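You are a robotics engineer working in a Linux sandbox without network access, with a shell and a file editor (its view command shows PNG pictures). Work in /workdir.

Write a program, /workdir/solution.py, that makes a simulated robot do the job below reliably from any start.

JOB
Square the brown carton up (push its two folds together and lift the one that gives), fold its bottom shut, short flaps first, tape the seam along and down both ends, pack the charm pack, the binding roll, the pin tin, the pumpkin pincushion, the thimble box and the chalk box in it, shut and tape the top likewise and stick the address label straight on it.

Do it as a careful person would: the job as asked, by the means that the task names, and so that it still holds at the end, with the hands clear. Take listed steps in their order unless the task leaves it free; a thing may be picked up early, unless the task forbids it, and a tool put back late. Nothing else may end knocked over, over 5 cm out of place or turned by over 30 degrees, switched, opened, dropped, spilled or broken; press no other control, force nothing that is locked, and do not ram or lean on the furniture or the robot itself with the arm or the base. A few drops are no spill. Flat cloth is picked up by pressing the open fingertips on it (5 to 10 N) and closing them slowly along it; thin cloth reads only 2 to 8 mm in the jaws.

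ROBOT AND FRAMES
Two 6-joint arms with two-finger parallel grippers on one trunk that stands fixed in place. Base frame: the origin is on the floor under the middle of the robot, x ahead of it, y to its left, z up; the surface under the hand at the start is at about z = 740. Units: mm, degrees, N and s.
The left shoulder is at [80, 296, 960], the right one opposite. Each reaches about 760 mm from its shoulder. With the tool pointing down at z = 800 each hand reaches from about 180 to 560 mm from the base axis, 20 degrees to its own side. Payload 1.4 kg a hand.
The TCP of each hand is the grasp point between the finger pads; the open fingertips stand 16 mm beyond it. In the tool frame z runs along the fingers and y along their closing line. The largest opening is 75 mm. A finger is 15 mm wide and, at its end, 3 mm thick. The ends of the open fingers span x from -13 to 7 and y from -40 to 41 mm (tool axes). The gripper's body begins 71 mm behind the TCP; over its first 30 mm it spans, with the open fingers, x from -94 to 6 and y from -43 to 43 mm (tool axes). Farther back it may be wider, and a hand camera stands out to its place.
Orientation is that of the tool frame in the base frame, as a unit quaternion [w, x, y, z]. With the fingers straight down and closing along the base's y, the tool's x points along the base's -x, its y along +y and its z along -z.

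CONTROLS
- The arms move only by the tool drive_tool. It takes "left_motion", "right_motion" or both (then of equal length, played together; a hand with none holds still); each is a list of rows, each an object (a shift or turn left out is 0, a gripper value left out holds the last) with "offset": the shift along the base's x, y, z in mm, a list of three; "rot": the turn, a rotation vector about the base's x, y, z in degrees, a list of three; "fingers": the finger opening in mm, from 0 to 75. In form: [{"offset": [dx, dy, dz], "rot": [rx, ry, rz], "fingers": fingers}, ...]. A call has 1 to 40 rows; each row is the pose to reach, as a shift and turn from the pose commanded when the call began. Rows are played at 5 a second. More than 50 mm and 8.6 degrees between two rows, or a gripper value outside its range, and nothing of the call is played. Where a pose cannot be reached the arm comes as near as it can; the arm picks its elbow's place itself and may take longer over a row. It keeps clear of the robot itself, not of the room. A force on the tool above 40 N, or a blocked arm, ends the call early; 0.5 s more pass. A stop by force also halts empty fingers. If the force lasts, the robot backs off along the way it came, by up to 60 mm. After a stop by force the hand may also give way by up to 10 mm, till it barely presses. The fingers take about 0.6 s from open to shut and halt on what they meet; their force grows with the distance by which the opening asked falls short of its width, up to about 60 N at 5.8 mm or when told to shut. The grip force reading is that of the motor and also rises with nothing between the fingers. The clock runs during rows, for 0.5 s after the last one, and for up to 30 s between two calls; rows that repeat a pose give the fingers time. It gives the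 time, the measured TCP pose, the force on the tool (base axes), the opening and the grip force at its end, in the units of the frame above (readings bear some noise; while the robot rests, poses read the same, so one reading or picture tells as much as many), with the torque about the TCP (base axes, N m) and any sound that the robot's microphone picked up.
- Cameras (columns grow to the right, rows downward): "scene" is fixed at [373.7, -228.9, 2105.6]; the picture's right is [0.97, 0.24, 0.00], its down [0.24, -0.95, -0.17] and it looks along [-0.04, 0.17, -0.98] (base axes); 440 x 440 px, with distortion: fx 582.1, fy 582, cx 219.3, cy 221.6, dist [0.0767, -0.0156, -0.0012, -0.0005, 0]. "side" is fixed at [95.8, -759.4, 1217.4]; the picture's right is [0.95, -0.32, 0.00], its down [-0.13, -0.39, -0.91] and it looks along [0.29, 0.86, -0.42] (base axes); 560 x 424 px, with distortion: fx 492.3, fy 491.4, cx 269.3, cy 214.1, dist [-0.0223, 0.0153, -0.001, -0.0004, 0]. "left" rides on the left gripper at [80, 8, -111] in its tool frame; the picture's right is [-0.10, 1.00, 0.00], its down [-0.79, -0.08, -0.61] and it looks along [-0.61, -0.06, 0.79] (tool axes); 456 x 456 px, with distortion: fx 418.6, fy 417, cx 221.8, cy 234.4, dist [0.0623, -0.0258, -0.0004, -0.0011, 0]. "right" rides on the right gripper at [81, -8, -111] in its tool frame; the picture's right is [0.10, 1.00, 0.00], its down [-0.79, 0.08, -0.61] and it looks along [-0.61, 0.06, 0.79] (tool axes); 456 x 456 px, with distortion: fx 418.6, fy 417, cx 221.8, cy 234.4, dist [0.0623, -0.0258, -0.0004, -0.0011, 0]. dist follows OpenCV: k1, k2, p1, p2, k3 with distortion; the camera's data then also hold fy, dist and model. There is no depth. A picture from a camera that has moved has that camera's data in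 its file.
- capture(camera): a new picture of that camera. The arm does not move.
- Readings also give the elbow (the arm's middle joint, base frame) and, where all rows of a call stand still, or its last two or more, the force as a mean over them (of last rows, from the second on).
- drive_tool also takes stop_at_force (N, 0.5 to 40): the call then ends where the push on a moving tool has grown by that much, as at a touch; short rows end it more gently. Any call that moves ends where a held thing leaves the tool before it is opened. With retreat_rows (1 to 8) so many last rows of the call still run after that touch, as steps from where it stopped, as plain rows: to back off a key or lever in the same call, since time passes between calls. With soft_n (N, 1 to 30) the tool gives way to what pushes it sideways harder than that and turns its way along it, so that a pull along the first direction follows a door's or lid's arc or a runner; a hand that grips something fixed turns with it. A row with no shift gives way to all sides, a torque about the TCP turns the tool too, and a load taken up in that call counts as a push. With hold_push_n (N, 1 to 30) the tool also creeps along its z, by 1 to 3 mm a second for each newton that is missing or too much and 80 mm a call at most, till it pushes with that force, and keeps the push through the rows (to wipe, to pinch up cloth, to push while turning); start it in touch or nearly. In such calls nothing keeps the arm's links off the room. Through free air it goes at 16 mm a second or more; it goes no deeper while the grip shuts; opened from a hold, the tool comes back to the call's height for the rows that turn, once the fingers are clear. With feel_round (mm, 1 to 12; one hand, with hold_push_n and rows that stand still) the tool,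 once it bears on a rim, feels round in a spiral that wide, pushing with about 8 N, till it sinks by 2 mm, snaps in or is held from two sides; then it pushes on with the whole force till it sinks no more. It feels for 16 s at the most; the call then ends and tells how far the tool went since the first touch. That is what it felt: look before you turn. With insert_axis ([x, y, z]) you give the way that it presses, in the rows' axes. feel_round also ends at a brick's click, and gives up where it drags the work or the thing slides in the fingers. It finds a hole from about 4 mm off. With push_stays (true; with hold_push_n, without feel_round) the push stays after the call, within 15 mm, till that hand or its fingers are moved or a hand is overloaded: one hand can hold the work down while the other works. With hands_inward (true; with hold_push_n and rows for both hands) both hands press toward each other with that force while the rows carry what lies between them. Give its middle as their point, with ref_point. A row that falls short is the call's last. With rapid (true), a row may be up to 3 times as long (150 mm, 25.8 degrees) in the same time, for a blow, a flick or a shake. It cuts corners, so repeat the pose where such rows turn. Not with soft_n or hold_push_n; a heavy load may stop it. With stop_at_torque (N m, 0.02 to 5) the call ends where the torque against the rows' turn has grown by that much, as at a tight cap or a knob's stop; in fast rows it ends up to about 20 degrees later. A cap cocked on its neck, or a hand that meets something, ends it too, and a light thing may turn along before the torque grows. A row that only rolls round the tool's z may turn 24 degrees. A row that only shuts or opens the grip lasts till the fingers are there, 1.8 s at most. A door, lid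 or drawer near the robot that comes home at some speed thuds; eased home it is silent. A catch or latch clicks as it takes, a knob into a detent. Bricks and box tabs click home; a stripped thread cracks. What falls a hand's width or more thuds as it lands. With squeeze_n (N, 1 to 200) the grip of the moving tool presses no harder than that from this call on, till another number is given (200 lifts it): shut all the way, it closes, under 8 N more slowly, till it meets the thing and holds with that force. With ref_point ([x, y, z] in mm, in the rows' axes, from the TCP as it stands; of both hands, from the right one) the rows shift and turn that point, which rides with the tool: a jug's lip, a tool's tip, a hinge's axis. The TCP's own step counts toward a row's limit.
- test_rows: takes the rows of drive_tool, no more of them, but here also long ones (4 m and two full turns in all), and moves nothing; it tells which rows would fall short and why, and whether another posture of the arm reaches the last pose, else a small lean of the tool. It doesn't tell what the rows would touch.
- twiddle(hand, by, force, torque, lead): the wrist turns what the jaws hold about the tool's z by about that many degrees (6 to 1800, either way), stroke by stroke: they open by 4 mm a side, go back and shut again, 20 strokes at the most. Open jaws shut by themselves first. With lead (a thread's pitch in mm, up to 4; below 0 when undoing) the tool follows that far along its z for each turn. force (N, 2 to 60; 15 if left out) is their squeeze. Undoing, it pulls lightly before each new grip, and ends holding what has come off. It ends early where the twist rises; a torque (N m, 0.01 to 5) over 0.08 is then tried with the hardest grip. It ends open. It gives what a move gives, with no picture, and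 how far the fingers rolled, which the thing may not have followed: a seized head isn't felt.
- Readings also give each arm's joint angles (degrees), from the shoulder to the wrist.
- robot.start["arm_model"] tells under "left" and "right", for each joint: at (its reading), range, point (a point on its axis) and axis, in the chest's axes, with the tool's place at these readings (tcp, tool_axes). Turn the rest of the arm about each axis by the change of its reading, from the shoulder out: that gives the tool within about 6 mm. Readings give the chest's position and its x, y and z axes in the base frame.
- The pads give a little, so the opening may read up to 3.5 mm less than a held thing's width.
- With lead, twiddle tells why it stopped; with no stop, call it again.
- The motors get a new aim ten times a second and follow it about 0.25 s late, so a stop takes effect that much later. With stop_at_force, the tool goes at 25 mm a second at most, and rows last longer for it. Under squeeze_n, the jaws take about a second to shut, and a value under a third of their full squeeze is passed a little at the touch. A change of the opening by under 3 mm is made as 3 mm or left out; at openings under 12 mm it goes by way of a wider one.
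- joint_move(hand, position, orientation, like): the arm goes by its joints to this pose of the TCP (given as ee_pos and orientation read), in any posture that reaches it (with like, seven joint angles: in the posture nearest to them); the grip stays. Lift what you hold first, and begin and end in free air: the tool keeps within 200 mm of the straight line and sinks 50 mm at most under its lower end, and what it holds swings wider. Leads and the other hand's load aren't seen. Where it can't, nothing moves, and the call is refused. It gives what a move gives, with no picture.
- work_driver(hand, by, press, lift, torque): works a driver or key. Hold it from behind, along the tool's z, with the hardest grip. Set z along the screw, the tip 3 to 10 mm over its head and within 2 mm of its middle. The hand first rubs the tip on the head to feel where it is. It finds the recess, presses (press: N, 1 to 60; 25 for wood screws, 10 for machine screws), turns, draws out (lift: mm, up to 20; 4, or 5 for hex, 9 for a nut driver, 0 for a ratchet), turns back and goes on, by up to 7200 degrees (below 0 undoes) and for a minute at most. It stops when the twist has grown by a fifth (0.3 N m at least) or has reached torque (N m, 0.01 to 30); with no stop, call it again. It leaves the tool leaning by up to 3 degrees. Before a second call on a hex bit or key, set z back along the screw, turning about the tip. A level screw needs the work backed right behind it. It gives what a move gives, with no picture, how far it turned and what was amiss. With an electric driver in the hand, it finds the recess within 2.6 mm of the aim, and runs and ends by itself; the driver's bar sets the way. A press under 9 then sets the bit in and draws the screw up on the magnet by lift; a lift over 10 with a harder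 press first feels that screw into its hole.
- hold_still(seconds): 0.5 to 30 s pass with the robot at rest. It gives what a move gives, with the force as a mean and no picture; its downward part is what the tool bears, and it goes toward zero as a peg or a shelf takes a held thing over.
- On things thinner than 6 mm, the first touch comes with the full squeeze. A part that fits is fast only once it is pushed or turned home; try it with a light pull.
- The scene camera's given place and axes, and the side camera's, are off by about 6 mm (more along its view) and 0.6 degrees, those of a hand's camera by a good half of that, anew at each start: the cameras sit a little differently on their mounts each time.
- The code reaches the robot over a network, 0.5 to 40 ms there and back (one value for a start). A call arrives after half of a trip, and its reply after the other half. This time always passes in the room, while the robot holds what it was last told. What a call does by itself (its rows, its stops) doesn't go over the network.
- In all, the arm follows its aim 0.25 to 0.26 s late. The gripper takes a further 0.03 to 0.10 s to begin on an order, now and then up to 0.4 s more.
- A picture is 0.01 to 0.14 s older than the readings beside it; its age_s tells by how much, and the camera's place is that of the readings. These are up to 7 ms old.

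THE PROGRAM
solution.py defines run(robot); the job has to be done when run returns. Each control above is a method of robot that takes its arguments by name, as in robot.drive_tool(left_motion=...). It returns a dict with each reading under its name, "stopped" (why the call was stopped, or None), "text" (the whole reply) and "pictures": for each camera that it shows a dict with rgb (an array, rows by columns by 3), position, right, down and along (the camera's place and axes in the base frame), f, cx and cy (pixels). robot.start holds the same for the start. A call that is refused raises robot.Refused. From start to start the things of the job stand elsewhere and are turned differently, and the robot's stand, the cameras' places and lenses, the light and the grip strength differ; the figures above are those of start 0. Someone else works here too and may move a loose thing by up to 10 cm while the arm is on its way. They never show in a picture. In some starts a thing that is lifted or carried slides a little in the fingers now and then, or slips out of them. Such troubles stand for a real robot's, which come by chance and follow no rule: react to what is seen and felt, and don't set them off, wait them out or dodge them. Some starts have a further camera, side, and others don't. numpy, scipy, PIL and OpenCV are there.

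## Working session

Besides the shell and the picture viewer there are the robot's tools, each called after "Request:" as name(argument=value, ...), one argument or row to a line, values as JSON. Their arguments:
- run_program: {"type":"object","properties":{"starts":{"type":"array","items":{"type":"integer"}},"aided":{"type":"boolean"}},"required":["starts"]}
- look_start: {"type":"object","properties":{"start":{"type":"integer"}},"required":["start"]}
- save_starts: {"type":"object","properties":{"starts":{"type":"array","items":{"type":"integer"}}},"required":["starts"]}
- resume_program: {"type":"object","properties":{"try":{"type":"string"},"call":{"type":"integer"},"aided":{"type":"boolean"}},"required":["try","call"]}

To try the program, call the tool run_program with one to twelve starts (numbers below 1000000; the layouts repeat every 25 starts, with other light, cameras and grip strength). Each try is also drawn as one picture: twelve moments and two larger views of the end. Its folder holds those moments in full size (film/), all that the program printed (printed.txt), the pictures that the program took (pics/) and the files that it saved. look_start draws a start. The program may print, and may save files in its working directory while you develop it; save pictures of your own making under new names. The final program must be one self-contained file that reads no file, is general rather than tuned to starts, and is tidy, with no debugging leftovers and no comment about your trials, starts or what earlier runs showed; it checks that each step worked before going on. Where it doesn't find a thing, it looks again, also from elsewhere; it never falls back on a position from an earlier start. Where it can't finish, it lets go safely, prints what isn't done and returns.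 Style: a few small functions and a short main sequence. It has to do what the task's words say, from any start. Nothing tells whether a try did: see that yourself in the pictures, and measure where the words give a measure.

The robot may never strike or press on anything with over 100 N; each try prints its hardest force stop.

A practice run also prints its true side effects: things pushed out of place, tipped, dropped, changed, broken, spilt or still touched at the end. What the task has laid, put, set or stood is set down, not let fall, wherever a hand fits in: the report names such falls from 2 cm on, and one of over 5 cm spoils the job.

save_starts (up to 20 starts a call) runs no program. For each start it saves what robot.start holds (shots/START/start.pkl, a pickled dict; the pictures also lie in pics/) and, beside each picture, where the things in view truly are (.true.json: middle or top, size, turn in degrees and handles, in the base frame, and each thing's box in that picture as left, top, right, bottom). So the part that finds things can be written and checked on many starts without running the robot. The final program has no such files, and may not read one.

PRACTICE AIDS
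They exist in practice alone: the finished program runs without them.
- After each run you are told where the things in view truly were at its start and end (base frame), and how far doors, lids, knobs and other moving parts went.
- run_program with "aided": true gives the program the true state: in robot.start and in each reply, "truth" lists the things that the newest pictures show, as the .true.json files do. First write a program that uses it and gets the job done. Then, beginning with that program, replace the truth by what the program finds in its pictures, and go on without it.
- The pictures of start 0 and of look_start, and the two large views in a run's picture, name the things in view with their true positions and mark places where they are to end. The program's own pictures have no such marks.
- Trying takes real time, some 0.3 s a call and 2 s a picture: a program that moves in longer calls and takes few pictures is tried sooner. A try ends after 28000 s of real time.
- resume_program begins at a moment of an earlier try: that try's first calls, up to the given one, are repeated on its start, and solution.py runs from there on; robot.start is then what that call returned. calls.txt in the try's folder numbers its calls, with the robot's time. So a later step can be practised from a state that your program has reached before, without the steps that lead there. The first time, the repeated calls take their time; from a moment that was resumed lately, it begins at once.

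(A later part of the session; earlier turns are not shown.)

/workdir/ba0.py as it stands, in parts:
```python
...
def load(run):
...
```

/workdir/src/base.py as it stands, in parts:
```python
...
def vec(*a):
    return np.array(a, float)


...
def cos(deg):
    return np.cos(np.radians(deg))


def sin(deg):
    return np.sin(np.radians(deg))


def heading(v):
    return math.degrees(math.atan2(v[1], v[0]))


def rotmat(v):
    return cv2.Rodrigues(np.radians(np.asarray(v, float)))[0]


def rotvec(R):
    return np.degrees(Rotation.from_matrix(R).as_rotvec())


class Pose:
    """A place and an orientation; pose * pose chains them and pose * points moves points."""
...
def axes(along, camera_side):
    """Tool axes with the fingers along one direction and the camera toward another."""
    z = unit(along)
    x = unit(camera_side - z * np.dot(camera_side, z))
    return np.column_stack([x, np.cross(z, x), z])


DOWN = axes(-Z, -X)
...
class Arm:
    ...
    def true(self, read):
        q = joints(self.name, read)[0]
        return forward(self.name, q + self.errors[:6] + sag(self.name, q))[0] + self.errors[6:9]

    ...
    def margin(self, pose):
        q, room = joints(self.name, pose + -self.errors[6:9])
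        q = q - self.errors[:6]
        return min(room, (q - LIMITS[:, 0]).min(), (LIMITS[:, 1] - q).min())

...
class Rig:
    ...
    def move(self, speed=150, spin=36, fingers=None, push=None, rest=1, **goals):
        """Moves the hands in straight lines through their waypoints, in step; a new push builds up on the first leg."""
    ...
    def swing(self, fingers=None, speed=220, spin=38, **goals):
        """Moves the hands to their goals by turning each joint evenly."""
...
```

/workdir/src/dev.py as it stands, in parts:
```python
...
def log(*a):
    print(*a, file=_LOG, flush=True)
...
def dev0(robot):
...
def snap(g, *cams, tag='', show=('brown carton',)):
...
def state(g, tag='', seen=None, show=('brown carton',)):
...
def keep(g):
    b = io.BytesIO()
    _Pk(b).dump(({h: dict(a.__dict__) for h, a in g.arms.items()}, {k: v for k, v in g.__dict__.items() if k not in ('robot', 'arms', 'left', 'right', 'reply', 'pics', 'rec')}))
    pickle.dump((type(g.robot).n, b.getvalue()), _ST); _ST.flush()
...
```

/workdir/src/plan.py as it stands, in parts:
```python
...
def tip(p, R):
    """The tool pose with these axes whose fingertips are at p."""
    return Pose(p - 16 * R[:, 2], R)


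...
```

View /workdir/start0/pics/000_scene.png

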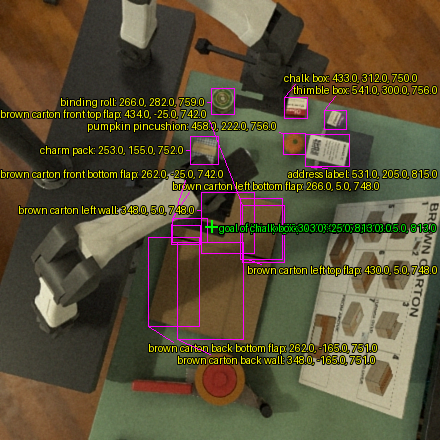

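View /workdir/start0/pics/000_side.png

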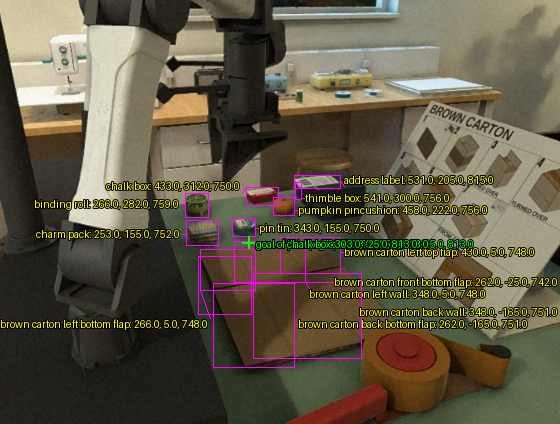

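```bash
cd /workdir && for r in 005 006 013 014 015; do echo $r $(ls runs/${r}_start0/pics | grep png | tr '\n' ' '); done; cat exp/t2.py exp/t3.py; python -c "
import json;d=json.load(open('shots/0/pics/000_scene.true.json'))
for t in (d if isinstance(d,list) else d['things']): print({k:v for k,v in t.items() if k!='box'})"
```

```text
005 000_left.png 000_right.png 000_scene.png 000_side.png 004_side.png 005_left.png 006_right.png 010_side.png 011_left.png 012_right.png 017_right.png 018_side.png 023_right.png 024_side.png 027_right.png 028_side.png
006 000_left.png 000_right.png 000_scene.png 000_side.png 012_side.png 013_left.png 014_right.png 019_side.png 020_left.png 021_right.png
013 043_side.png 050_side.png 051_right.png 056_side.png 059_side.png 066_side.png 068_side.png 069_scene.png 071_side.png 073_side.png 076_side.png 078_side.png 080_side.png
014 058_side.png 061_side.png 066_side.png 069_side.png 071_side.png
015 059_side.png 066_left.png 070_left.png 075_left.png 079_left.png 084_left.png 088_left.png

def run(robot):
    g = dev0(robot)
    hold = Pose((-85,-17,0), DOWN); roller=vec(141,-50,0)
    def gun(x,y,a,z=815):
        R=rotmat(a*Z); return Pose(vec(x,y,z)-R@roller,R)*hold
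    L=g.left.goal
    g.move(right=gun(315,-138,100),speed=40); state(g,'touch')
    f=9
    g.move(left=L,right=gun(315,-138,100),push=dict(right=f*Y,left=vec(0,-f/2,-16))); snap(g,'side',tag='press')
    for x in (330,350,385):
        g.move(right=gun(x,-139,100),push=dict(right=f*Y),speed=40); state(g,'x%d'%x)
    snap(g,'side')
    g.move(left=L,right=gun(385,-139,100),push=dict(left=vec(0,0,-16)))
    g.move(right=gun(430,-170,100),speed=40); snap(g,'side',tag='away')
    g.move(right=gun(430,-220,100),speed=40); snap(g,'side',tag='away')
    keep(g)

def run(robot):
    g = dev0(robot)
    hold = Pose((-85,-17,0), DOWN); roller=vec(141,-50,0)
    def gun(x,y,a,z=815):
        R=rotmat(a*Z); return Pose(vec(x,y,z)-R@roller,R)*hold
    g.move(left=g.left.goal+vec(0,100,120),right=g.right.goal+vec(0,0,140),fingers=dict(left=75))
    g.move(right=gun(380,-20,70,950))
    for d,s in (((0,-.3,-1),-Y),((0,-1,-1),-Z),((0,-1,-.2),-Z),((1,-.6,-.3),-Z),((1,-.3,-1),-X),((.2,-.1,-1),-X)):
        best=max((g.left.margin(p),k,p) for k in range(0,360,15) for p in [looking('left',(375,-30,955),vec(*d),190,rotmat(unit(d)*k)@X)] if (p*vec(-94,0,-60))[2]>1000 or (p*vec(-94,0,-60))[1]>120)
        log(best[:2],best[2].p)
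        if best[0]>0 and best[2].p[2]>930:
            g.move(left=g.left.goal+vec(0,50,30)); g.swing(left=best[2]+vec(0,50,30)); g.move(left=best[2]); snap(g,'left',show=('red tape gun',))
    keep(g)
{'name': 'brown carton', 'centre': [348.0, -25.0, 742.0], 'size': [200.0, 101.0, 4.0], 'yaw': -90.0, 'tilt': 0, 'foot_top_z': [740.0, 743.0]}
{'name': 'charm pack', 'centre': [253.0, 155.0, 752.0], 'size': [55.0, 55.0, 24.0], 'yaw': -90.0, 'tilt': 0, 'foot_top_z': [740.0, 764.0]}
{'name': 'brown carton inside', 'top': [303.0, -25.0, 813.0], 'size': [188.0, 128.0], 'yaw': -90.0}
{'name': 'binding roll', 'centre': [266.0, 282.0, 759.0], 'size': [52.0, 51.0, 38.0], 'yaw': 173.0, 'tilt': 0, 'foot_top_z': [740.0, 778.0]}
{'name': 'pin tin', 'centre': [343.0, 155.0, 750.0], 'size': [50.0, 48.0, 21.0], 'yaw': -90.0, 'tilt': 0, 'foot_top_z': [740.0, 761.0]}
{'name': 'pumpkin pincushion', 'centre': [458.0, 222.0, 756.0], 'size': [51.0, 50.0, 32.0], 'yaw': -61.0, 'tilt': 0, 'foot_top_z': [740.0, 772.0]}
{'name': 'thimble box', 'centre': [541.0, 300.0, 756.0], 'size': [36.0, 36.0, 32.0], 'yaw': -100.0, 'tilt': 0, 'foot_top_z': [740.0, 772.0]}
{'name': 'chalk box', 'centre': [433.0, 312.0, 750.0], 'size': [66.0, 42.0, 20.0], 'yaw': -172.0, 'tilt': 0, 'foot_top_z': [740.0, 760.0]}
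{'name': 'address label', 'centre': [531.0, 205.0, 815.0], 'size': [56.0, 90.0, 0.0], 'yaw': -90.0, 'tilt': 0, 'foot_top_z': [814.0, 816.0]}
{'name': 'brown carton left bottom flap', 'centre': [266.0, 5.0, 748.0], 'handles': [[238.0, -17.0, 749.0]], 'moves': 'turns', 'axis': [0.0, -1.0, 0.03], 'pivot': [301.0, 5.0, 748.0], 'now': 0.0, 'shut_open': [90.0, 0.0]}
{'name': 'brown carton front bottom flap', 'centre': [262.0, -25.0, 742.0], 'handles': [[234.0, 7.0, 742.0]], 'moves': 'turns', 'axis': [0.0, 1.0, 0.0], 'pivot': [297.0, -25.0, 742.0], 'now': 0.0, 'shut_open': [90.0, 0.0]}
{'name': 'brown carton left wall', 'centre': [348.0, 5.0, 748.0], 'moves': 'turns', 'axis': [-1.0, 0.0, 0.0], 'pivot': [348.0, -65.0, 749.0], 'now': 2.0, 'shut_open': [90.0, 0.0]}
{'name': 'brown carton back bottom flap', 'centre': [262.0, -165.0, 751.0], 'handles': [[234.0, -197.0, 751.0]], 'moves': 'turns', 'axis': [0.0, -1.0, 0.0], 'pivot': [297.0, -165.0, 751.0], 'now': 0.0, 'shut_open': [90.0, 0.0]}
{'name': 'brown carton left top flap', 'centre': [430.0, 5.0, 748.0], 'handles': [[458.0, 5.0, 748.0]], 'moves': 'turns', 'axis': [0.0, 1.0, -0.03], 'pivot': [395.0, 5.0, 748.0], 'now': 0.0, 'shut_open': [90.0, 0.0]}
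{'name': 'brown carton back wall', 'centre': [348.0, -165.0, 751.0], 'moves': 'turns', 'axis': [-1.0, 0.0, 0.0], 'pivot': [348.0, -265.0, 749.0], 'now': 178.0, 'shut_open': [90.0, 0.0]}
{'name': 'brown carton front top flap', 'centre': [434.0, -25.0, 742.0], 'handles': [[462.0, -25.0, 742.0]], 'moves': 'turns', 'axis': [0.0, -1.0, 0.0], 'pivot': [399.0, -25.0, 742.0], 'now': 0.0, 'shut_open': [90.0, 0.0]}
```

```bash
cd /workdir && python -c "
import cv2,numpy as np
o=[cv2.imread('runs/015_start0/pics/%s_left.png'%k) for k in ('066','070','075','079','084','088')]
o=[(255*(i/255)**.6).astype('uint8') for i in o]
cv2.imwrite('v/a.png',np.vstack([np.hstack(o[:3]),np.hstack(o[3:])]))"
```

```text
(no output)
```

View /workdir/v/a.png

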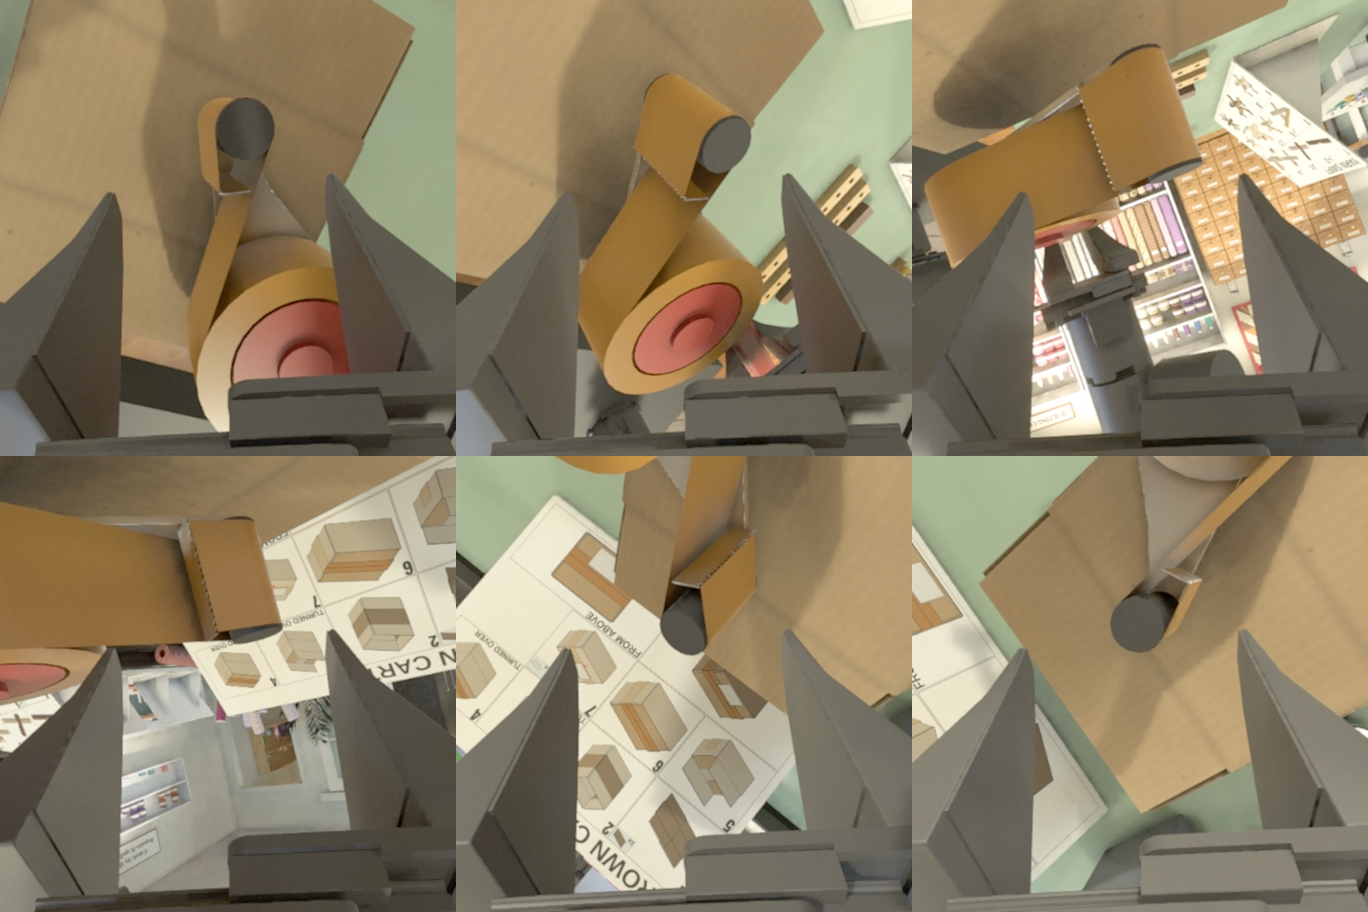

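```bash
cd /workdir && cat runs/014_start0/log.txt; head -30 runs/013_start0/log.txt; sed -n '44,60p' runs/013_start0/calls.txt | cut -c1-100
```

```text
#45 touch l [352  39 902] e[0 0 1] F[ 0 -1  9] w0 | r [ 321 -368  814] e[ 0 -1 -1] F[ 1  0 -4] w22 
       carton[352 -23 742] y-93 t0 BB=0 BT=0 BW=93 LB=1 LT=1 LW=86 RW=86
#47 press l [350  37 901] e[-2 -1 -1] F[ 0  5 17] w0 | r [ 320 -364  813] e[-1  2 -2] F[  1 -10  -6] w22 
       carton[352 -23 742] y-93 t0 BB=0 BT=0 BW=92 LB=1 LT=1 LW=87 RW=87
#48 x330 l [350  38 901] e[-2 -1 -1] F[ 1  4 17] w0 | r [ 330 -364  813] e[-6  3 -2] F[  0 -10  -4] w22 
       carton[352 -22 742] y-93 t0 BB=0 BT=0 BW=92 LB=1 LT=1 LW=87 RW=87
#49 x350 l [350  38 901] e[-2  0 -1] F[ 1  4 19] w0 | r [ 350 -365  813] e[-7  3 -2] F[ -2 -10  -4] w22 
       carton[352 -22 742] y-93 t0 BB=0 BT=0 BW=92 LB=1 LT=1 LW=87 RW=87
#50 x385 l [352  38 901] e[ 0  0 -1] F[ 0  3 15] w0 | r [ 391 -360  813] e[-1  7 -2] F[ 0 -7 -5] w22 
       carton[358 -14 742] y-88 t0 BB=0 BT=0 BW=95 LB=1 LT=1 LW=84 RW=84
#51  l [352  38 901] e[ 0  0 -1] F[ 0  3 15] w0 | r [ 391 -360  813] e[-1  7 -2] F[ 0 -7 -5] w22 
       carton[358 -14 742] y-88 t0 BB=0 BT=0 BW=95 LB=1 LT=1 LW=84 RW=84
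#54 away l [351  40 900] e[-1  1 -1] F[ 1  0 16] w0 | r [ 435 -398  816] e[-2  0  1] F[-2  0 -4] w22 
       carton[358 -14 742] y-88 t0 BB=0 BT=0 BW=95 LB=1 LT=1 LW=84
#56 away l [351  40 900] e[-1  1 -1] F[ 1  0 16] w0 | r [ 436 -448  815] e[-1  0  0] F[-1  0 -3] w22 
       carton[358 -13 742] y-88 t0 BB=0 BT=0 BW=96 LB=1 LT=1 LW=84
#36 at l [351  40 944] e[-1  2  0] F[0 1 0] w0 | r [ 303 -395  771] e[2 0 0] F[ 1 -1  2] w55 
       carton[352 -23 742] y-93 t0 BB=0 BT=0 BW=92 LB=1 LT=1 LW=87
#37 gripped l [351  40 944] e[-1  2  0] F[-1  1 -1] w0 | r [ 302 -395  770] e[ 1  0 -1] F[1 0 1] w22 
       carton[352 -23 742] y-93 t0 BB=0 BT=0 BW=92 LB=1 LT=1 LW=87
#40 lifted l [351  40 944] e[-1  2  0] F[-1 -1  0] w0 | r [ 299 -394  826] e[-2  1 -3] F[ 0  0 -5] w22 
       carton[352 -23 742] y-93 t0 BB=0 BT=0 BW=92 LB=1 LT=1 LW=87
#42 hold l [353  39 903] e[1 0 1] F[ 2 -1 10] w0 | r [ 299 -394  827] e[-2  1 -2] F[-1  0 -5] w22 
       carton[352 -23 742] y-93 t0 BB=0 BT=0 BW=93 LB=1 LT=1 LW=86
#44 near l [352  39 902] e[0 0 1] F[-1 -1  8] w0 | r [ 355 -393  816] e[-2  0  1] F[ 0  1 -5] w22 
       carton[352 -23 742] y-93 t0 BB=0 BT=0 BW=93 LB=1 LT=1 LW=86
#45 touch l [352  39 902] e[0 0 1] F[ 0 -1  9] w0 | r [ 356 -367  815] e[ 0 -1  0] F[-2  0 -5] w22 
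       carton[352 -23 742] y-93 t0 BB=0 BT=0 BW=93 LB=1 LT=1 LW=86
#47 press l [352  39 902] e[0 1 1] F[-1  0  8] w0 | r [ 356 -361  813] e[-1  4 -2] F[-1 -2 -4] w22 
       carton[352 -23 742] y-93 t0 BB=0 BT=0 BW=93 LB=1 LT=1 LW=87
#48 x325 l [352  39 902] e[0 1 1] F[0 0 9] w0 | r [ 370 -362  814] e[-1  5 -1] F[ 0 -2 -4] w22 
       carton[352 -23 742] y-93 t0 BB=0 BT=0 BW=93 LB=1 LT=1 LW=87
#49 x340 l [352  39 902] e[0 1 1] F[ 1  0 10] w0 | r [ 385 -362  814] e[-1  4 -1] F[ 0 -2 -4] w22 
       carton[352 -23 742] y-93 t0 BB=0 BT=0 BW=93 LB=1 LT=1 LW=87
#50 x355 l [352  39 902] e[0 1 1] F[ 0  0 10] w0 | r [ 399 -363  815] e[-2  4  0] F[ 1 -3 -4] w22 
       carton[352 -23 742] y-93 t0 BB=0 BT=0 BW=93 LB=1 LT=1 LW=87
#51 x370 l [352  39 902] e[0 1 1] F[ 0 -1 10] w0 | r [ 415 -363  814] e[-1  4 -1] F[-2 -2 -4] w22 
       carton[352 -22 742] y-93 t0 BB=0 BT=0 BW=93 LB=1 LT=1 LW=87
#52 x385 l [352  39 902] e[0 1 1] F[0 1 9] w0 | r [ 430 -363  814] e[-1  3 -1] F[-2 -3 -4] w22 
       carton[352 -22 742] y-93 t0 BB=0 BT=0 BW=92 LB=1 LT=1 LW=87
#53  l [352  39 902] e[0 1 1] F[0 1 9] w0 | r [ 430 -363  814] e[-1  3 -1] F[-2 -3 -4] w22 
       carton[352 -22 742] y-93 t0 BB=0 BT=0 BW=92 LB=1 LT=1 LW=87
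#56 away l [352  39 902] e[0 1 1] F[0 1 9] w0 | r [ 466 -398  816] e[0 1 1] F[ 1  0 -4] w22 
       carton[352 -22 742] y-93 t0 BB=0 BT=0 BW=92 LB=1 LT=1 LW=87 RW=87
#58 a80 l [352  39 902] e[0 1 1] F[0 0 8] w0 | r [ 347 -391  812] e[-1  0 -3] F[ 0  1 -4] w22 
       carton[352 -22 742] y-93 t0 BB=0 BT=0 BW=92 LB=1 LT=1 LW=87
44 124.3 s capture
45 125.8 s drive_tool
46 126.7 s drive_tool
47 126.7 s capture
48 127.9 s drive_tool
49 129.0 s drive_tool
50 130.1 s drive_tool
51 131.2 s drive_tool
52 132.4 s drive_tool
53 132.4 s capture
54 134.5 s drive_tool
55 134.5 s capture
56 134.6 s capture
57 137.3 s drive_tool
58 137.3 s capture
59 140.0 s drive_tool
60 140.0 s capture
```

```bash
cd /workdir && cat > exp/t4.py <<'E'

def run(robot):
    g = dev0(robot)
    hold = Pose((-85,-17,0), DOWN); roller=vec(141,-50,0)
    def gun(x,y,a,z=820):
        R=rotmat(a*Z); return Pose(vec(x,y,z)-R@roller,R)*hold
    L=g.left.goal
    g.move(right=[gun(320,-190,90),gun(330,-190,46),gun(330,-138,46)],speed=100); state(g,'touch')
    f=6
    g.move(left=L,right=gun(330,-138,46),push=dict(right=f*Y,left=vec(0,-f/2,-16))); snap(g,'side','scene',tag='press')
    g.move(right=gun(330,-138,70),push=dict(right=f*Y),speed=60); snap(g,'side',tag='tilt')
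    g.move(right=gun(380,-139,70),push=dict(right=f*Y),speed=40); snap(g,'side',tag='roll')
    g.move(left=L,right=gun(380,-139,70),push=dict(left=vec(0,0,-16)))
    g.move(right=gun(420,-180,70),speed=40); snap(g,'side','scene',tag='away')
    keep(g)
E
./mk exp/t4.py @013:44
```

```text
runs/013_start0
```

Request:
resume_program(
  try="013_start0",
  call=44,
  aided=true,
)

```text
start 0: the program ran to its end; ended at 135 s after 12 calls; force stops 0; side effects: order carton back is still touched; order gun is still touched; picture: runs/025_start0/film.png
truly, at the start (base frame, mm): brown carton middle [348.0, -25.0, 742.0], turned -90.0 degrees; charm pack middle [253.0, 155.0, 752.0], turned -90.0 degrees; brown carton inside top [303.0, -25.0, 813.0], turned -90.0 degrees; binding roll middle [266.0, 282.0, 759.0], turned 173.0 degrees; pin tin middle [343.0, 155.0, 750.0], turned -90.0 degrees; pumpkin pincushion middle [458.0, 222.0, 756.0], turned -61.0 degrees; thimble box middle [541.0, 300.0, 756.0], turned -100.0 degrees; chalk box middle [433.0, 312.0, 750.0], turned -172.0 degrees; address label middle [531.0, 205.0, 815.0], turned -90.0 degrees; brown carton left bottom flap middle [266.0, 5.0, 748.0], turned to 0.0 degrees (shut 90.0, open 0.0); brown carton front bottom flap middle [262.0, -25.0, 742.0], turned to 0.0 degrees (shut 90.0, open 0.0); brown carton left wall middle [348.0, 5.0, 748.0], turned to 2.0 degrees (shut 90.0, open 0.0); brown carton back bottom flap middle [262.0, -165.0, 751.0], turned to 0.0 degrees (shut 90.0, open 0.0); brown carton left top flap middle [430.0, 5.0, 748.0], turned to 0.0 degrees (shut 90.0, open 0.0); brown carton back wall middle [348.0, -165.0, 751.0], turned to 178.0 degrees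 (shut 90.0, open 0.0); brown carton front top flap middle [434.0, -25.0, 742.0], turned to 0.0 degrees (shut 90.0, open 0.0)
truly, at the end (base frame, mm): brown carton middle [352.0, -23.0, 742.0], turned -93.0 degrees; charm pack middle [253.0, 161.0, 752.0], turned -90.0 degrees; binding roll middle [266.0, 282.0, 759.0], turned 173.0 degrees; pin tin middle [343.0, 155.0, 750.0], turned -90.0 degrees; thimble box middle [541.0, 300.0, 756.0], turned -100.0 degrees; chalk box middle [433.0, 312.0, 750.0], turned -172.0 degrees; address label middle [531.0, 205.0, 815.0], turned -90.0 degrees; brown carton back wall middle [352.0, -27.0, 885.0], turned to 92.1 degrees (shut 90.0, open 0.0); brown carton left wall middle [356.0, 77.0, 814.0], turned to 88.0 degrees (shut 90.0, open 0.0); brown carton back bottom flap middle [265.0, -24.0, 885.0], turned to 0.0 degrees (shut 90.0, open 0.0); red tape gun middle [331.0, -316.0, 815.0], turned 72.0 degrees; brown carton back top flap middle [438.0, -31.0, 885.0], turned to 0.0 degrees (shut 90.0, open 0.0); brown carton left bottom flap middle [274.0, 80.0, 814.0], turned to 1.0 degrees (shut 90.0, open 0.0); brown carton left top flap middle [439.0, 72.0, 814.0], turned to 1.3 degrees (shut 90.0, open 0.0); swift arm middle [368.0, -543.0, 748.0], turned 0.0 degrees; brown carton right wall middle [347.0, -127.0, 814.0], turned to 88.0 degrees (shut 90.0, open 0.0)
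truly, parts that move: brown carton left bottom flap turns from 90 (shut) to 0 (open) degrees: 0 at the start, 0 to 1 on the way, 1 at the end; brown carton front bottom flap turns from 90 (shut) to 0 (open) degrees: 0 at the start, 0 to 0 on the way, 0 at the end; brown carton left wall turns from 90 (shut) to 0 (open) degrees: 2 at the start, 2 to 88 on the way, 88 at the end; brown carton back bottom flap turns from 90 (shut) to 0 (open) degrees: 0 at the start, 0 to 0 on the way, 0 at the end; brown carton left top flap turns from 90 (shut) to 0 (open) degrees: 0 at the start, 0 to 1.3 on the way, 1.3 at the end; brown carton back wall turns from 90 (shut) to 0 (open) degrees: 178 at the start, 92 to 178 on the way, 92.1 at the end; brown carton front top flap turns from 90 (shut) to 0 (open) degrees: 0 at the start, 0 to 0 on the way, 0 at the end; brown carton back top flap turns from 90 (shut) to 0 (open) degrees: 0 at the start, 0 to 0 on the way, 0 at the end
```

```bash
cd /workdir && ./lg; ./crop '*side' 160 120 340 300 1.5 2 0
```

```text
runs/025_start0/
  #45 drive_tool None ["right hand out of reach, approached as far as the arm can: row 11 (row 11: the arm would meet the robot's body; short by 5.0 mm and 2.0 degrees)"]
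#45 touch l [352 39 902] e[0 0 1] F[0 -1 9] w0 | r [204 -355 823] e[24 -7 3] F[4 -2 -3] w22 carton[352 -23 742] y-93 t0 BW=93 LW=86 RW=86
  #46 drive_tool None ["right hand out of reach, approached as far as the arm can: row 1 (row 1: the arm would meet the robot's body; short by 17.0 mm and 1.0 degrees)"]
#48 press l [351 38 902] e[-1 -1 1] F[2 -1 11] w0 | r [203 -354 823] e[29 -20 3] F[3 -2 -3] w22 
#50 tilt l [351 40 902] e[-1 2 1] F[0 1 12] w0 | r [231 -345 818] e[9 -6 -2] F[-1 -2 -4] w22 BW=92 LW=88 RW=88
#52 roll l [351 40 902] e[-1 2 1] F[2 1 12] w0 | r [280 -347 818] e[9 -7 -2] F[-2 -4 -4] w22 
#56 away l [350 40 901] e[-2 2 -1] F[2 0 18] w0 | r [321 -400 820] e[9 -19 0] F[0 1 -4] w22 
```

View /workdir/v/a.png

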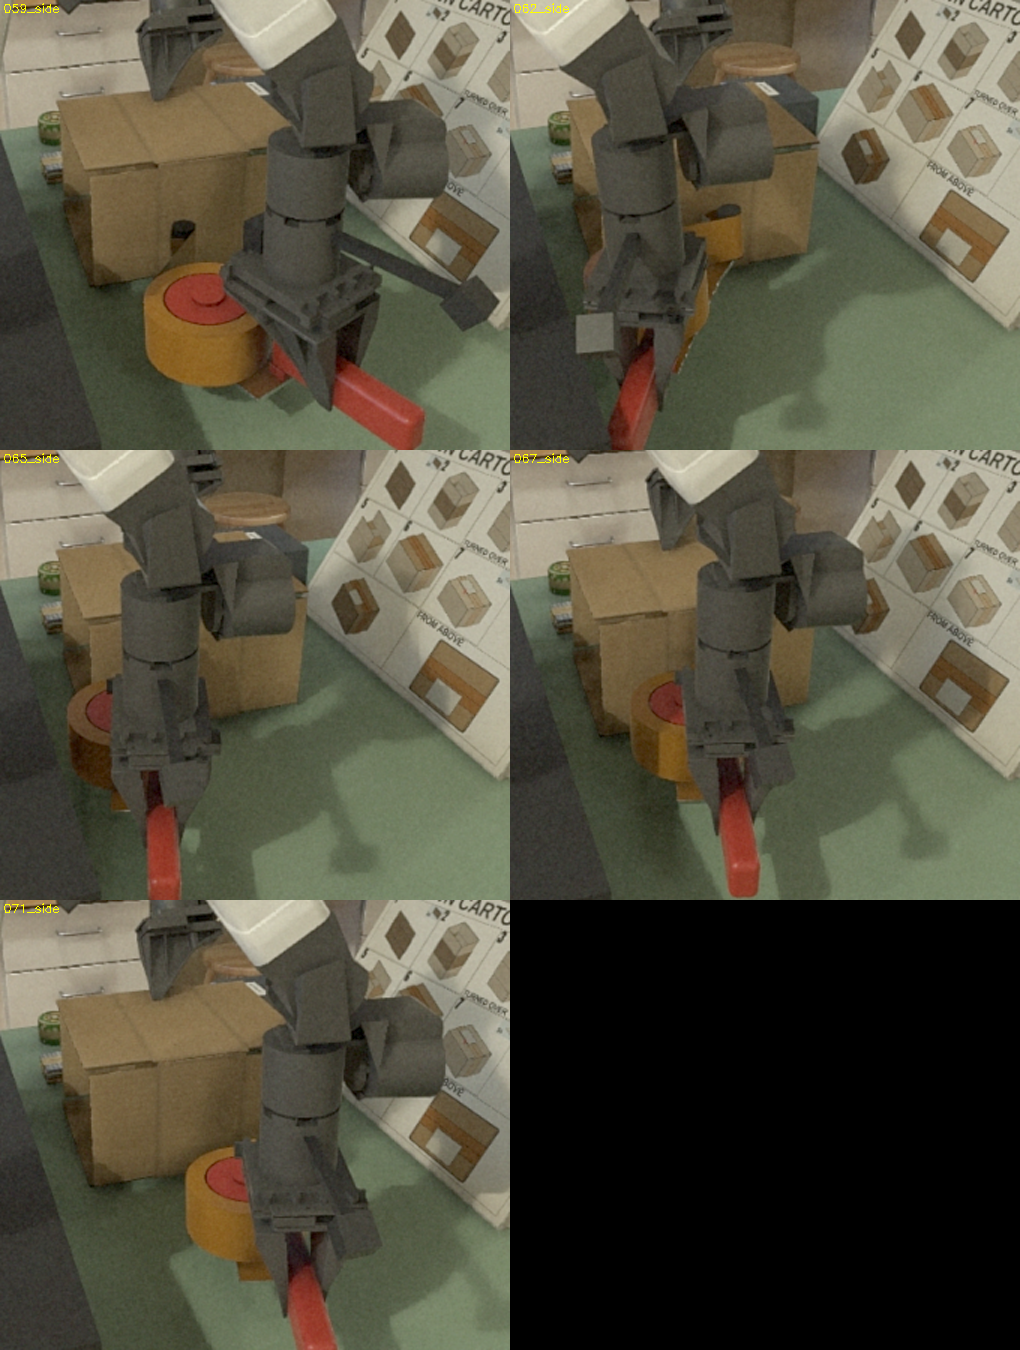

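```bash
cd /workdir && cat > exp/t4.py <<'E'

def run(robot):
    g = dev0(robot)
    hold = Pose((-85,-17,0), DOWN); roller=vec(141,-50,0)
    def gun(x,y,a,z=820):
        R=rotmat(a*Z); return Pose(vec(x,y,z)-R@roller,R)
    g.move(left=g.left.goal+vec(0,100,120),right=g.right.goal+vec(0,0,140))
    G=gun(380,-20,70,935)
    g.move(right=G*hold)
    n=vec(cos(48),sin(48),0)
    R=axes(vec(-.5*n[0],-.5*n[1],-1),rotmat(90*Z)@n)
    def f(d,du=0): return G*tip(vec(141+du,-34,0)+d*n,R)
    log(g.left.margin(f(40)),g.left.margin(f(0)))
    g.swing(left=f(60)); g.move(left=f(10)); snap(g,'left',tag='near')
    g.move(left=f(3),push=dict(left=-4*G.R@n)); snap(g,'left',tag='press')
    g.move(left=f(3)); g.move(left=f(20,40),speed=40); snap(g,'left',tag='away')
    # body limits
    for z in (780,820,860,900,940):
      for y in (-450,-350,-250,-150,-50):
        a=g.right.aim
        rows=[dict(offset=(vec(x,y,z)-a.p).tolist(),rot=rotvec(rotmat(heading(vec(x-60,y+300))*Z)@DOWN@a.R.T).tolist()) for x in range(320,59,-10)]
        t=robot.test_rows(right_motion=rows)['text']; log(z,y,t[:130])
    keep(g)
E
./mk exp/t4.py @013:44
```

```text
runs/013_start0
```

Request:
resume_program(
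  try="013_start0",
  call=44,
  aided=true,
)

```text
start 0: the program ran to its end; ended at 136 s after 35 calls; force stops 0; side effects: order gun is still touched; picture: runs/026_start0/film.png
truly, at the start (base frame, mm): brown carton middle [348.0, -25.0, 742.0], turned -90.0 degrees; charm pack middle [253.0, 155.0, 752.0], turned -90.0 degrees; brown carton inside top [303.0, -25.0, 813.0], turned -90.0 degrees; binding roll middle [266.0, 282.0, 759.0], turned 173.0 degrees; pin tin middle [343.0, 155.0, 750.0], turned -90.0 degrees; pumpkin pincushion middle [458.0, 222.0, 756.0], turned -61.0 degrees; thimble box middle [541.0, 300.0, 756.0], turned -100.0 degrees; chalk box middle [433.0, 312.0, 750.0], turned -172.0 degrees; address label middle [531.0, 205.0, 815.0], turned -90.0 degrees; brown carton left bottom flap middle [266.0, 5.0, 748.0], turned to 0.0 degrees (shut 90.0, open 0.0); brown carton front bottom flap middle [262.0, -25.0, 742.0], turned to 0.0 degrees (shut 90.0, open 0.0); brown carton left wall middle [348.0, 5.0, 748.0], turned to 2.0 degrees (shut 90.0, open 0.0); brown carton back bottom flap middle [262.0, -165.0, 751.0], turned to 0.0 degrees (shut 90.0, open 0.0); brown carton left top flap middle [430.0, 5.0, 748.0], turned to 0.0 degrees (shut 90.0, open 0.0); brown carton back wall middle [348.0, -165.0, 751.0], turned to 178.0 degrees (shut 90.0, open 0.0); brown carton front top flap middle [434.0, -25.0, 742.0], turned to 0.0 degrees (shut 90.0, open 0.0)
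truly, at the end (base frame, mm): charm pack middle [253.0, 161.0, 752.0], turned -90.0 degrees; binding roll middle [266.0, 282.0, 759.0], turned 173.0 degrees; pin tin middle [343.0, 155.0, 750.0], turned -90.0 degrees; pumpkin pincushion middle [458.0, 222.0, 756.0], turned -61.0 degrees; thimble box middle [541.0, 300.0, 756.0], turned -100.0 degrees; chalk box middle [433.0, 312.0, 750.0], turned -172.0 degrees; address label middle [531.0, 205.0, 815.0], turned -90.0 degrees; brown carton back wall middle [351.0, -27.0, 885.0], turned to 92.3 degrees (shut 90.0, open 0.0); red tape gun middle [287.0, -141.0, 930.0], turned 69.0 degrees; brown carton back top flap middle [437.0, -30.0, 885.0], turned to 0.0 degrees (shut 90.0, open 0.0); brown carton back bottom flap middle [265.0, -23.0, 885.0], turned to 0.0 degrees (shut 90.0, open 0.0); brown carton left wall middle [355.0, 78.0, 814.0], turned to 87.7 degrees (shut 90.0, open 0.0); brown carton left top flap middle [438.0, 73.0, 814.0], turned to 1.3 degrees (shut 90.0, open 0.0); brown carton right bottom flap middle [265.0, -123.0, 813.0], turned to -0.0 degrees (shut 90.0, open 0.0); brown carton left bottom flap middle [273.0, 80.0, 814.0], turned to 1.0 degrees (shut 90.0, open 0.0); brown carton right wall middle [347.0, -126.0, 814.0], turned to 87.7 degrees (shut 90.0, open 0.0)
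truly, parts that move: brown carton left bottom flap turns from 90 (shut) to 0 (open) degrees: 0 at the start, 0 to 1 on the way, 1 at the end; brown carton front bottom flap turns from 90 (shut) to 0 (open) degrees: 0 at the start, 0 to 0 on the way, 0 at the end; brown carton left wall turns from 90 (shut) to 0 (open) degrees: 2 at the start, 2 to 87.7 on the way, 87.7 at the end; brown carton back bottom flap turns from 90 (shut) to 0 (open) degrees: 0 at the start, 0 to 0 on the way, 0 at the end; brown carton left top flap turns from 90 (shut) to 0 (open) degrees: 0 at the start, 0 to 1.3 on the way, 1.3 at the end; brown carton back wall turns from 90 (shut) to 0 (open) degrees: 178 at the start, 92.3 to 178 on the way, 92.3 at the end; brown carton front top flap turns from 90 (shut) to 0 (open) degrees: 0 at the start, 0 to 0 on the way, 0 at the end; brown carton back top flap turns from 90 (shut) to 0 (open) degrees: 0 at the start, 0 to 0 on the way, 0 at the end
```

```bash
cd /workdir && ./lg; ./crop '*left' 0 0 456 456 1 3 0
```

```text
runs/026_start0/
50.60816005090404 49.56548769490488
#49 near l [356 1 950] e[-1 0 1] F[-1 1 0] w0 | r [272 -223 934] e[0 -2 -1] F[-1 -1 -4] w22 BW=92 LW=87 RW=87
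#51 press l [367 -16 957] e[7 -10 8] F[-2 2 0] w0 | r [272 -224 934] e[0 -3 -1] F[-1 0 -4] w22 
#54 away l [366 46 948] e[0 -1 -1] F[0 0 -1] w0 | r [272 -224 934] e[0 -3 -1] F[-1 -1 -4] w22 
780 -450 right hand would fall short: row 19, 20, 21, 22, 23, 24, 25, 26, 27 (row 19: the arm would meet the robot's body; short by 11.0 mm
780 -350 right hand would fall short: row 14, 15, 16, 17, 18, 19, 20, 21, 22, 23, 24, 25, 26, 27 (row 14: the arm would meet the robot's bo
780 -250 right hand would fall short: row 15, 16, 17, 18, 19, 20, 21, 22, 23, 24, 25, 26, 27 (row 15: the arm would meet the robot's body; 
780 -150 right hand would fall short: row 14, 15, 16, 17, 18, 19, 20, 21, 22, 23, 24, 25, 26, 27 (row 14: the arm would meet the robot's bo
780 -50 right hand would fall short: row 1, 2, 3, 4, 5, 6, 7, 8, 9, 10, 11, 12, 13, 14, 15, 16, 17, 18, 19, 20, 21, 22, 23, 24, 25, 26, 27
820 -450 right hand would fall short: row 19, 20, 21, 22, 23, 24, 25, 26, 27 (row 19: the arm would meet the robot's body; short by 9.0 mm 
820 -350 right hand would fall short: row 12, 13, 14, 15, 16, 17, 18, 19, 20, 21, 22, 23, 24, 25, 26, 27 (row 12: the arm would meet the ro
820 -250 right hand would fall short: row 12, 13, 14, 15, 16, 17, 18, 19, 20, 21, 22, 23, 24, 25, 26, 27 (row 12: the arm would meet the ro
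820 -150 right hand would fall short: row 15, 16, 17, 18, 19, 20, 21, 22, 23, 24, 25, 26, 27 (row 15: the arm would meet the robot's body; 
820 -50 right hand would fall short: row 1, 2, 3, 4, 5, 6, 7, 8, 9, 10, 11, 12, 13, 14, 15, 16, 17, 18, 19, 20, 21, 22, 23, 24, 25, 26, 27
860 -450 right hand would fall short: row 20, 21, 22, 23, 24, 25, 26, 27 (row 20: the arm would meet the robot's body; short by 4.0 mm and 
860 -350 right hand would fall short: row 12, 13, 14, 15, 16, 17, 18, 19, 20, 21, 22, 23, 24, 25, 26, 27 (row 12: the arm would meet the ro
860 -250 right hand would fall short: row 12, 13, 14, 15, 16, 17, 18, 19, 20, 21, 22, 23, 24, 25, 26, 27 (row 12: the arm would meet the ro
860 -150 right hand would fall short: row 16, 17, 18, 19, 20, 21, 22, 23, 24, 25, 26, 27 (row 16: the arm would meet the robot's body; shor
860 -50 right hand would fall short: row 1, 2, 3, 4, 5, 6, 7, 8, 9, 10, 11, 12, 13, 14, 15, 16, 17, 18, 19, 20, 21, 22, 23, 24, 25, 26, 27
900 -450 right hand would fall short: row 24, 25, 26, 27 (row 24: the arm would meet the robot's body; short by 5.0 mm and 2.0 degrees; no 
900 -350 right hand would fall short: row 13, 14, 15, 16, 17, 18, 19, 20, 21, 22, 23, 24, 25, 26, 27 (row 13: the arm would meet the robot'
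900 -250 right hand would fall short: row 13, 14, 15, 16, 17, 18, 19, 20, 21, 22, 23, 24, 25, 26, 27 (row 13: the arm would meet the robot'
900 -150 right hand would fall short: row 25, 26, 27 (row 25: the arm would meet the robot's body; short by 6.0 mm and 2.0 degrees; no clea
900 -50 right hand would fall short: row 2, 3, 4, 5, 6, 7, 8, 9, 10, 11, 12, 13, 14, 15, 16, 17, 18, 19, 20, 21, 22, 23, 24, 25, 26, 27 (r
940 -450 every row is in reach
940 -350 right hand would fall short: row 18, 19, 20, 21, 22, 23, 24, 25, 26, 27 (row 18: the arm would meet the robot's body; short by 9.0
940 -250 right hand would fall short: row 18, 19, 20, 21, 22, 23, 24, 25, 26, 27 (row 18: the arm would meet the robot's body; short by 10.
940 -150 every row is in reach
940 -50 every row is in reach
```

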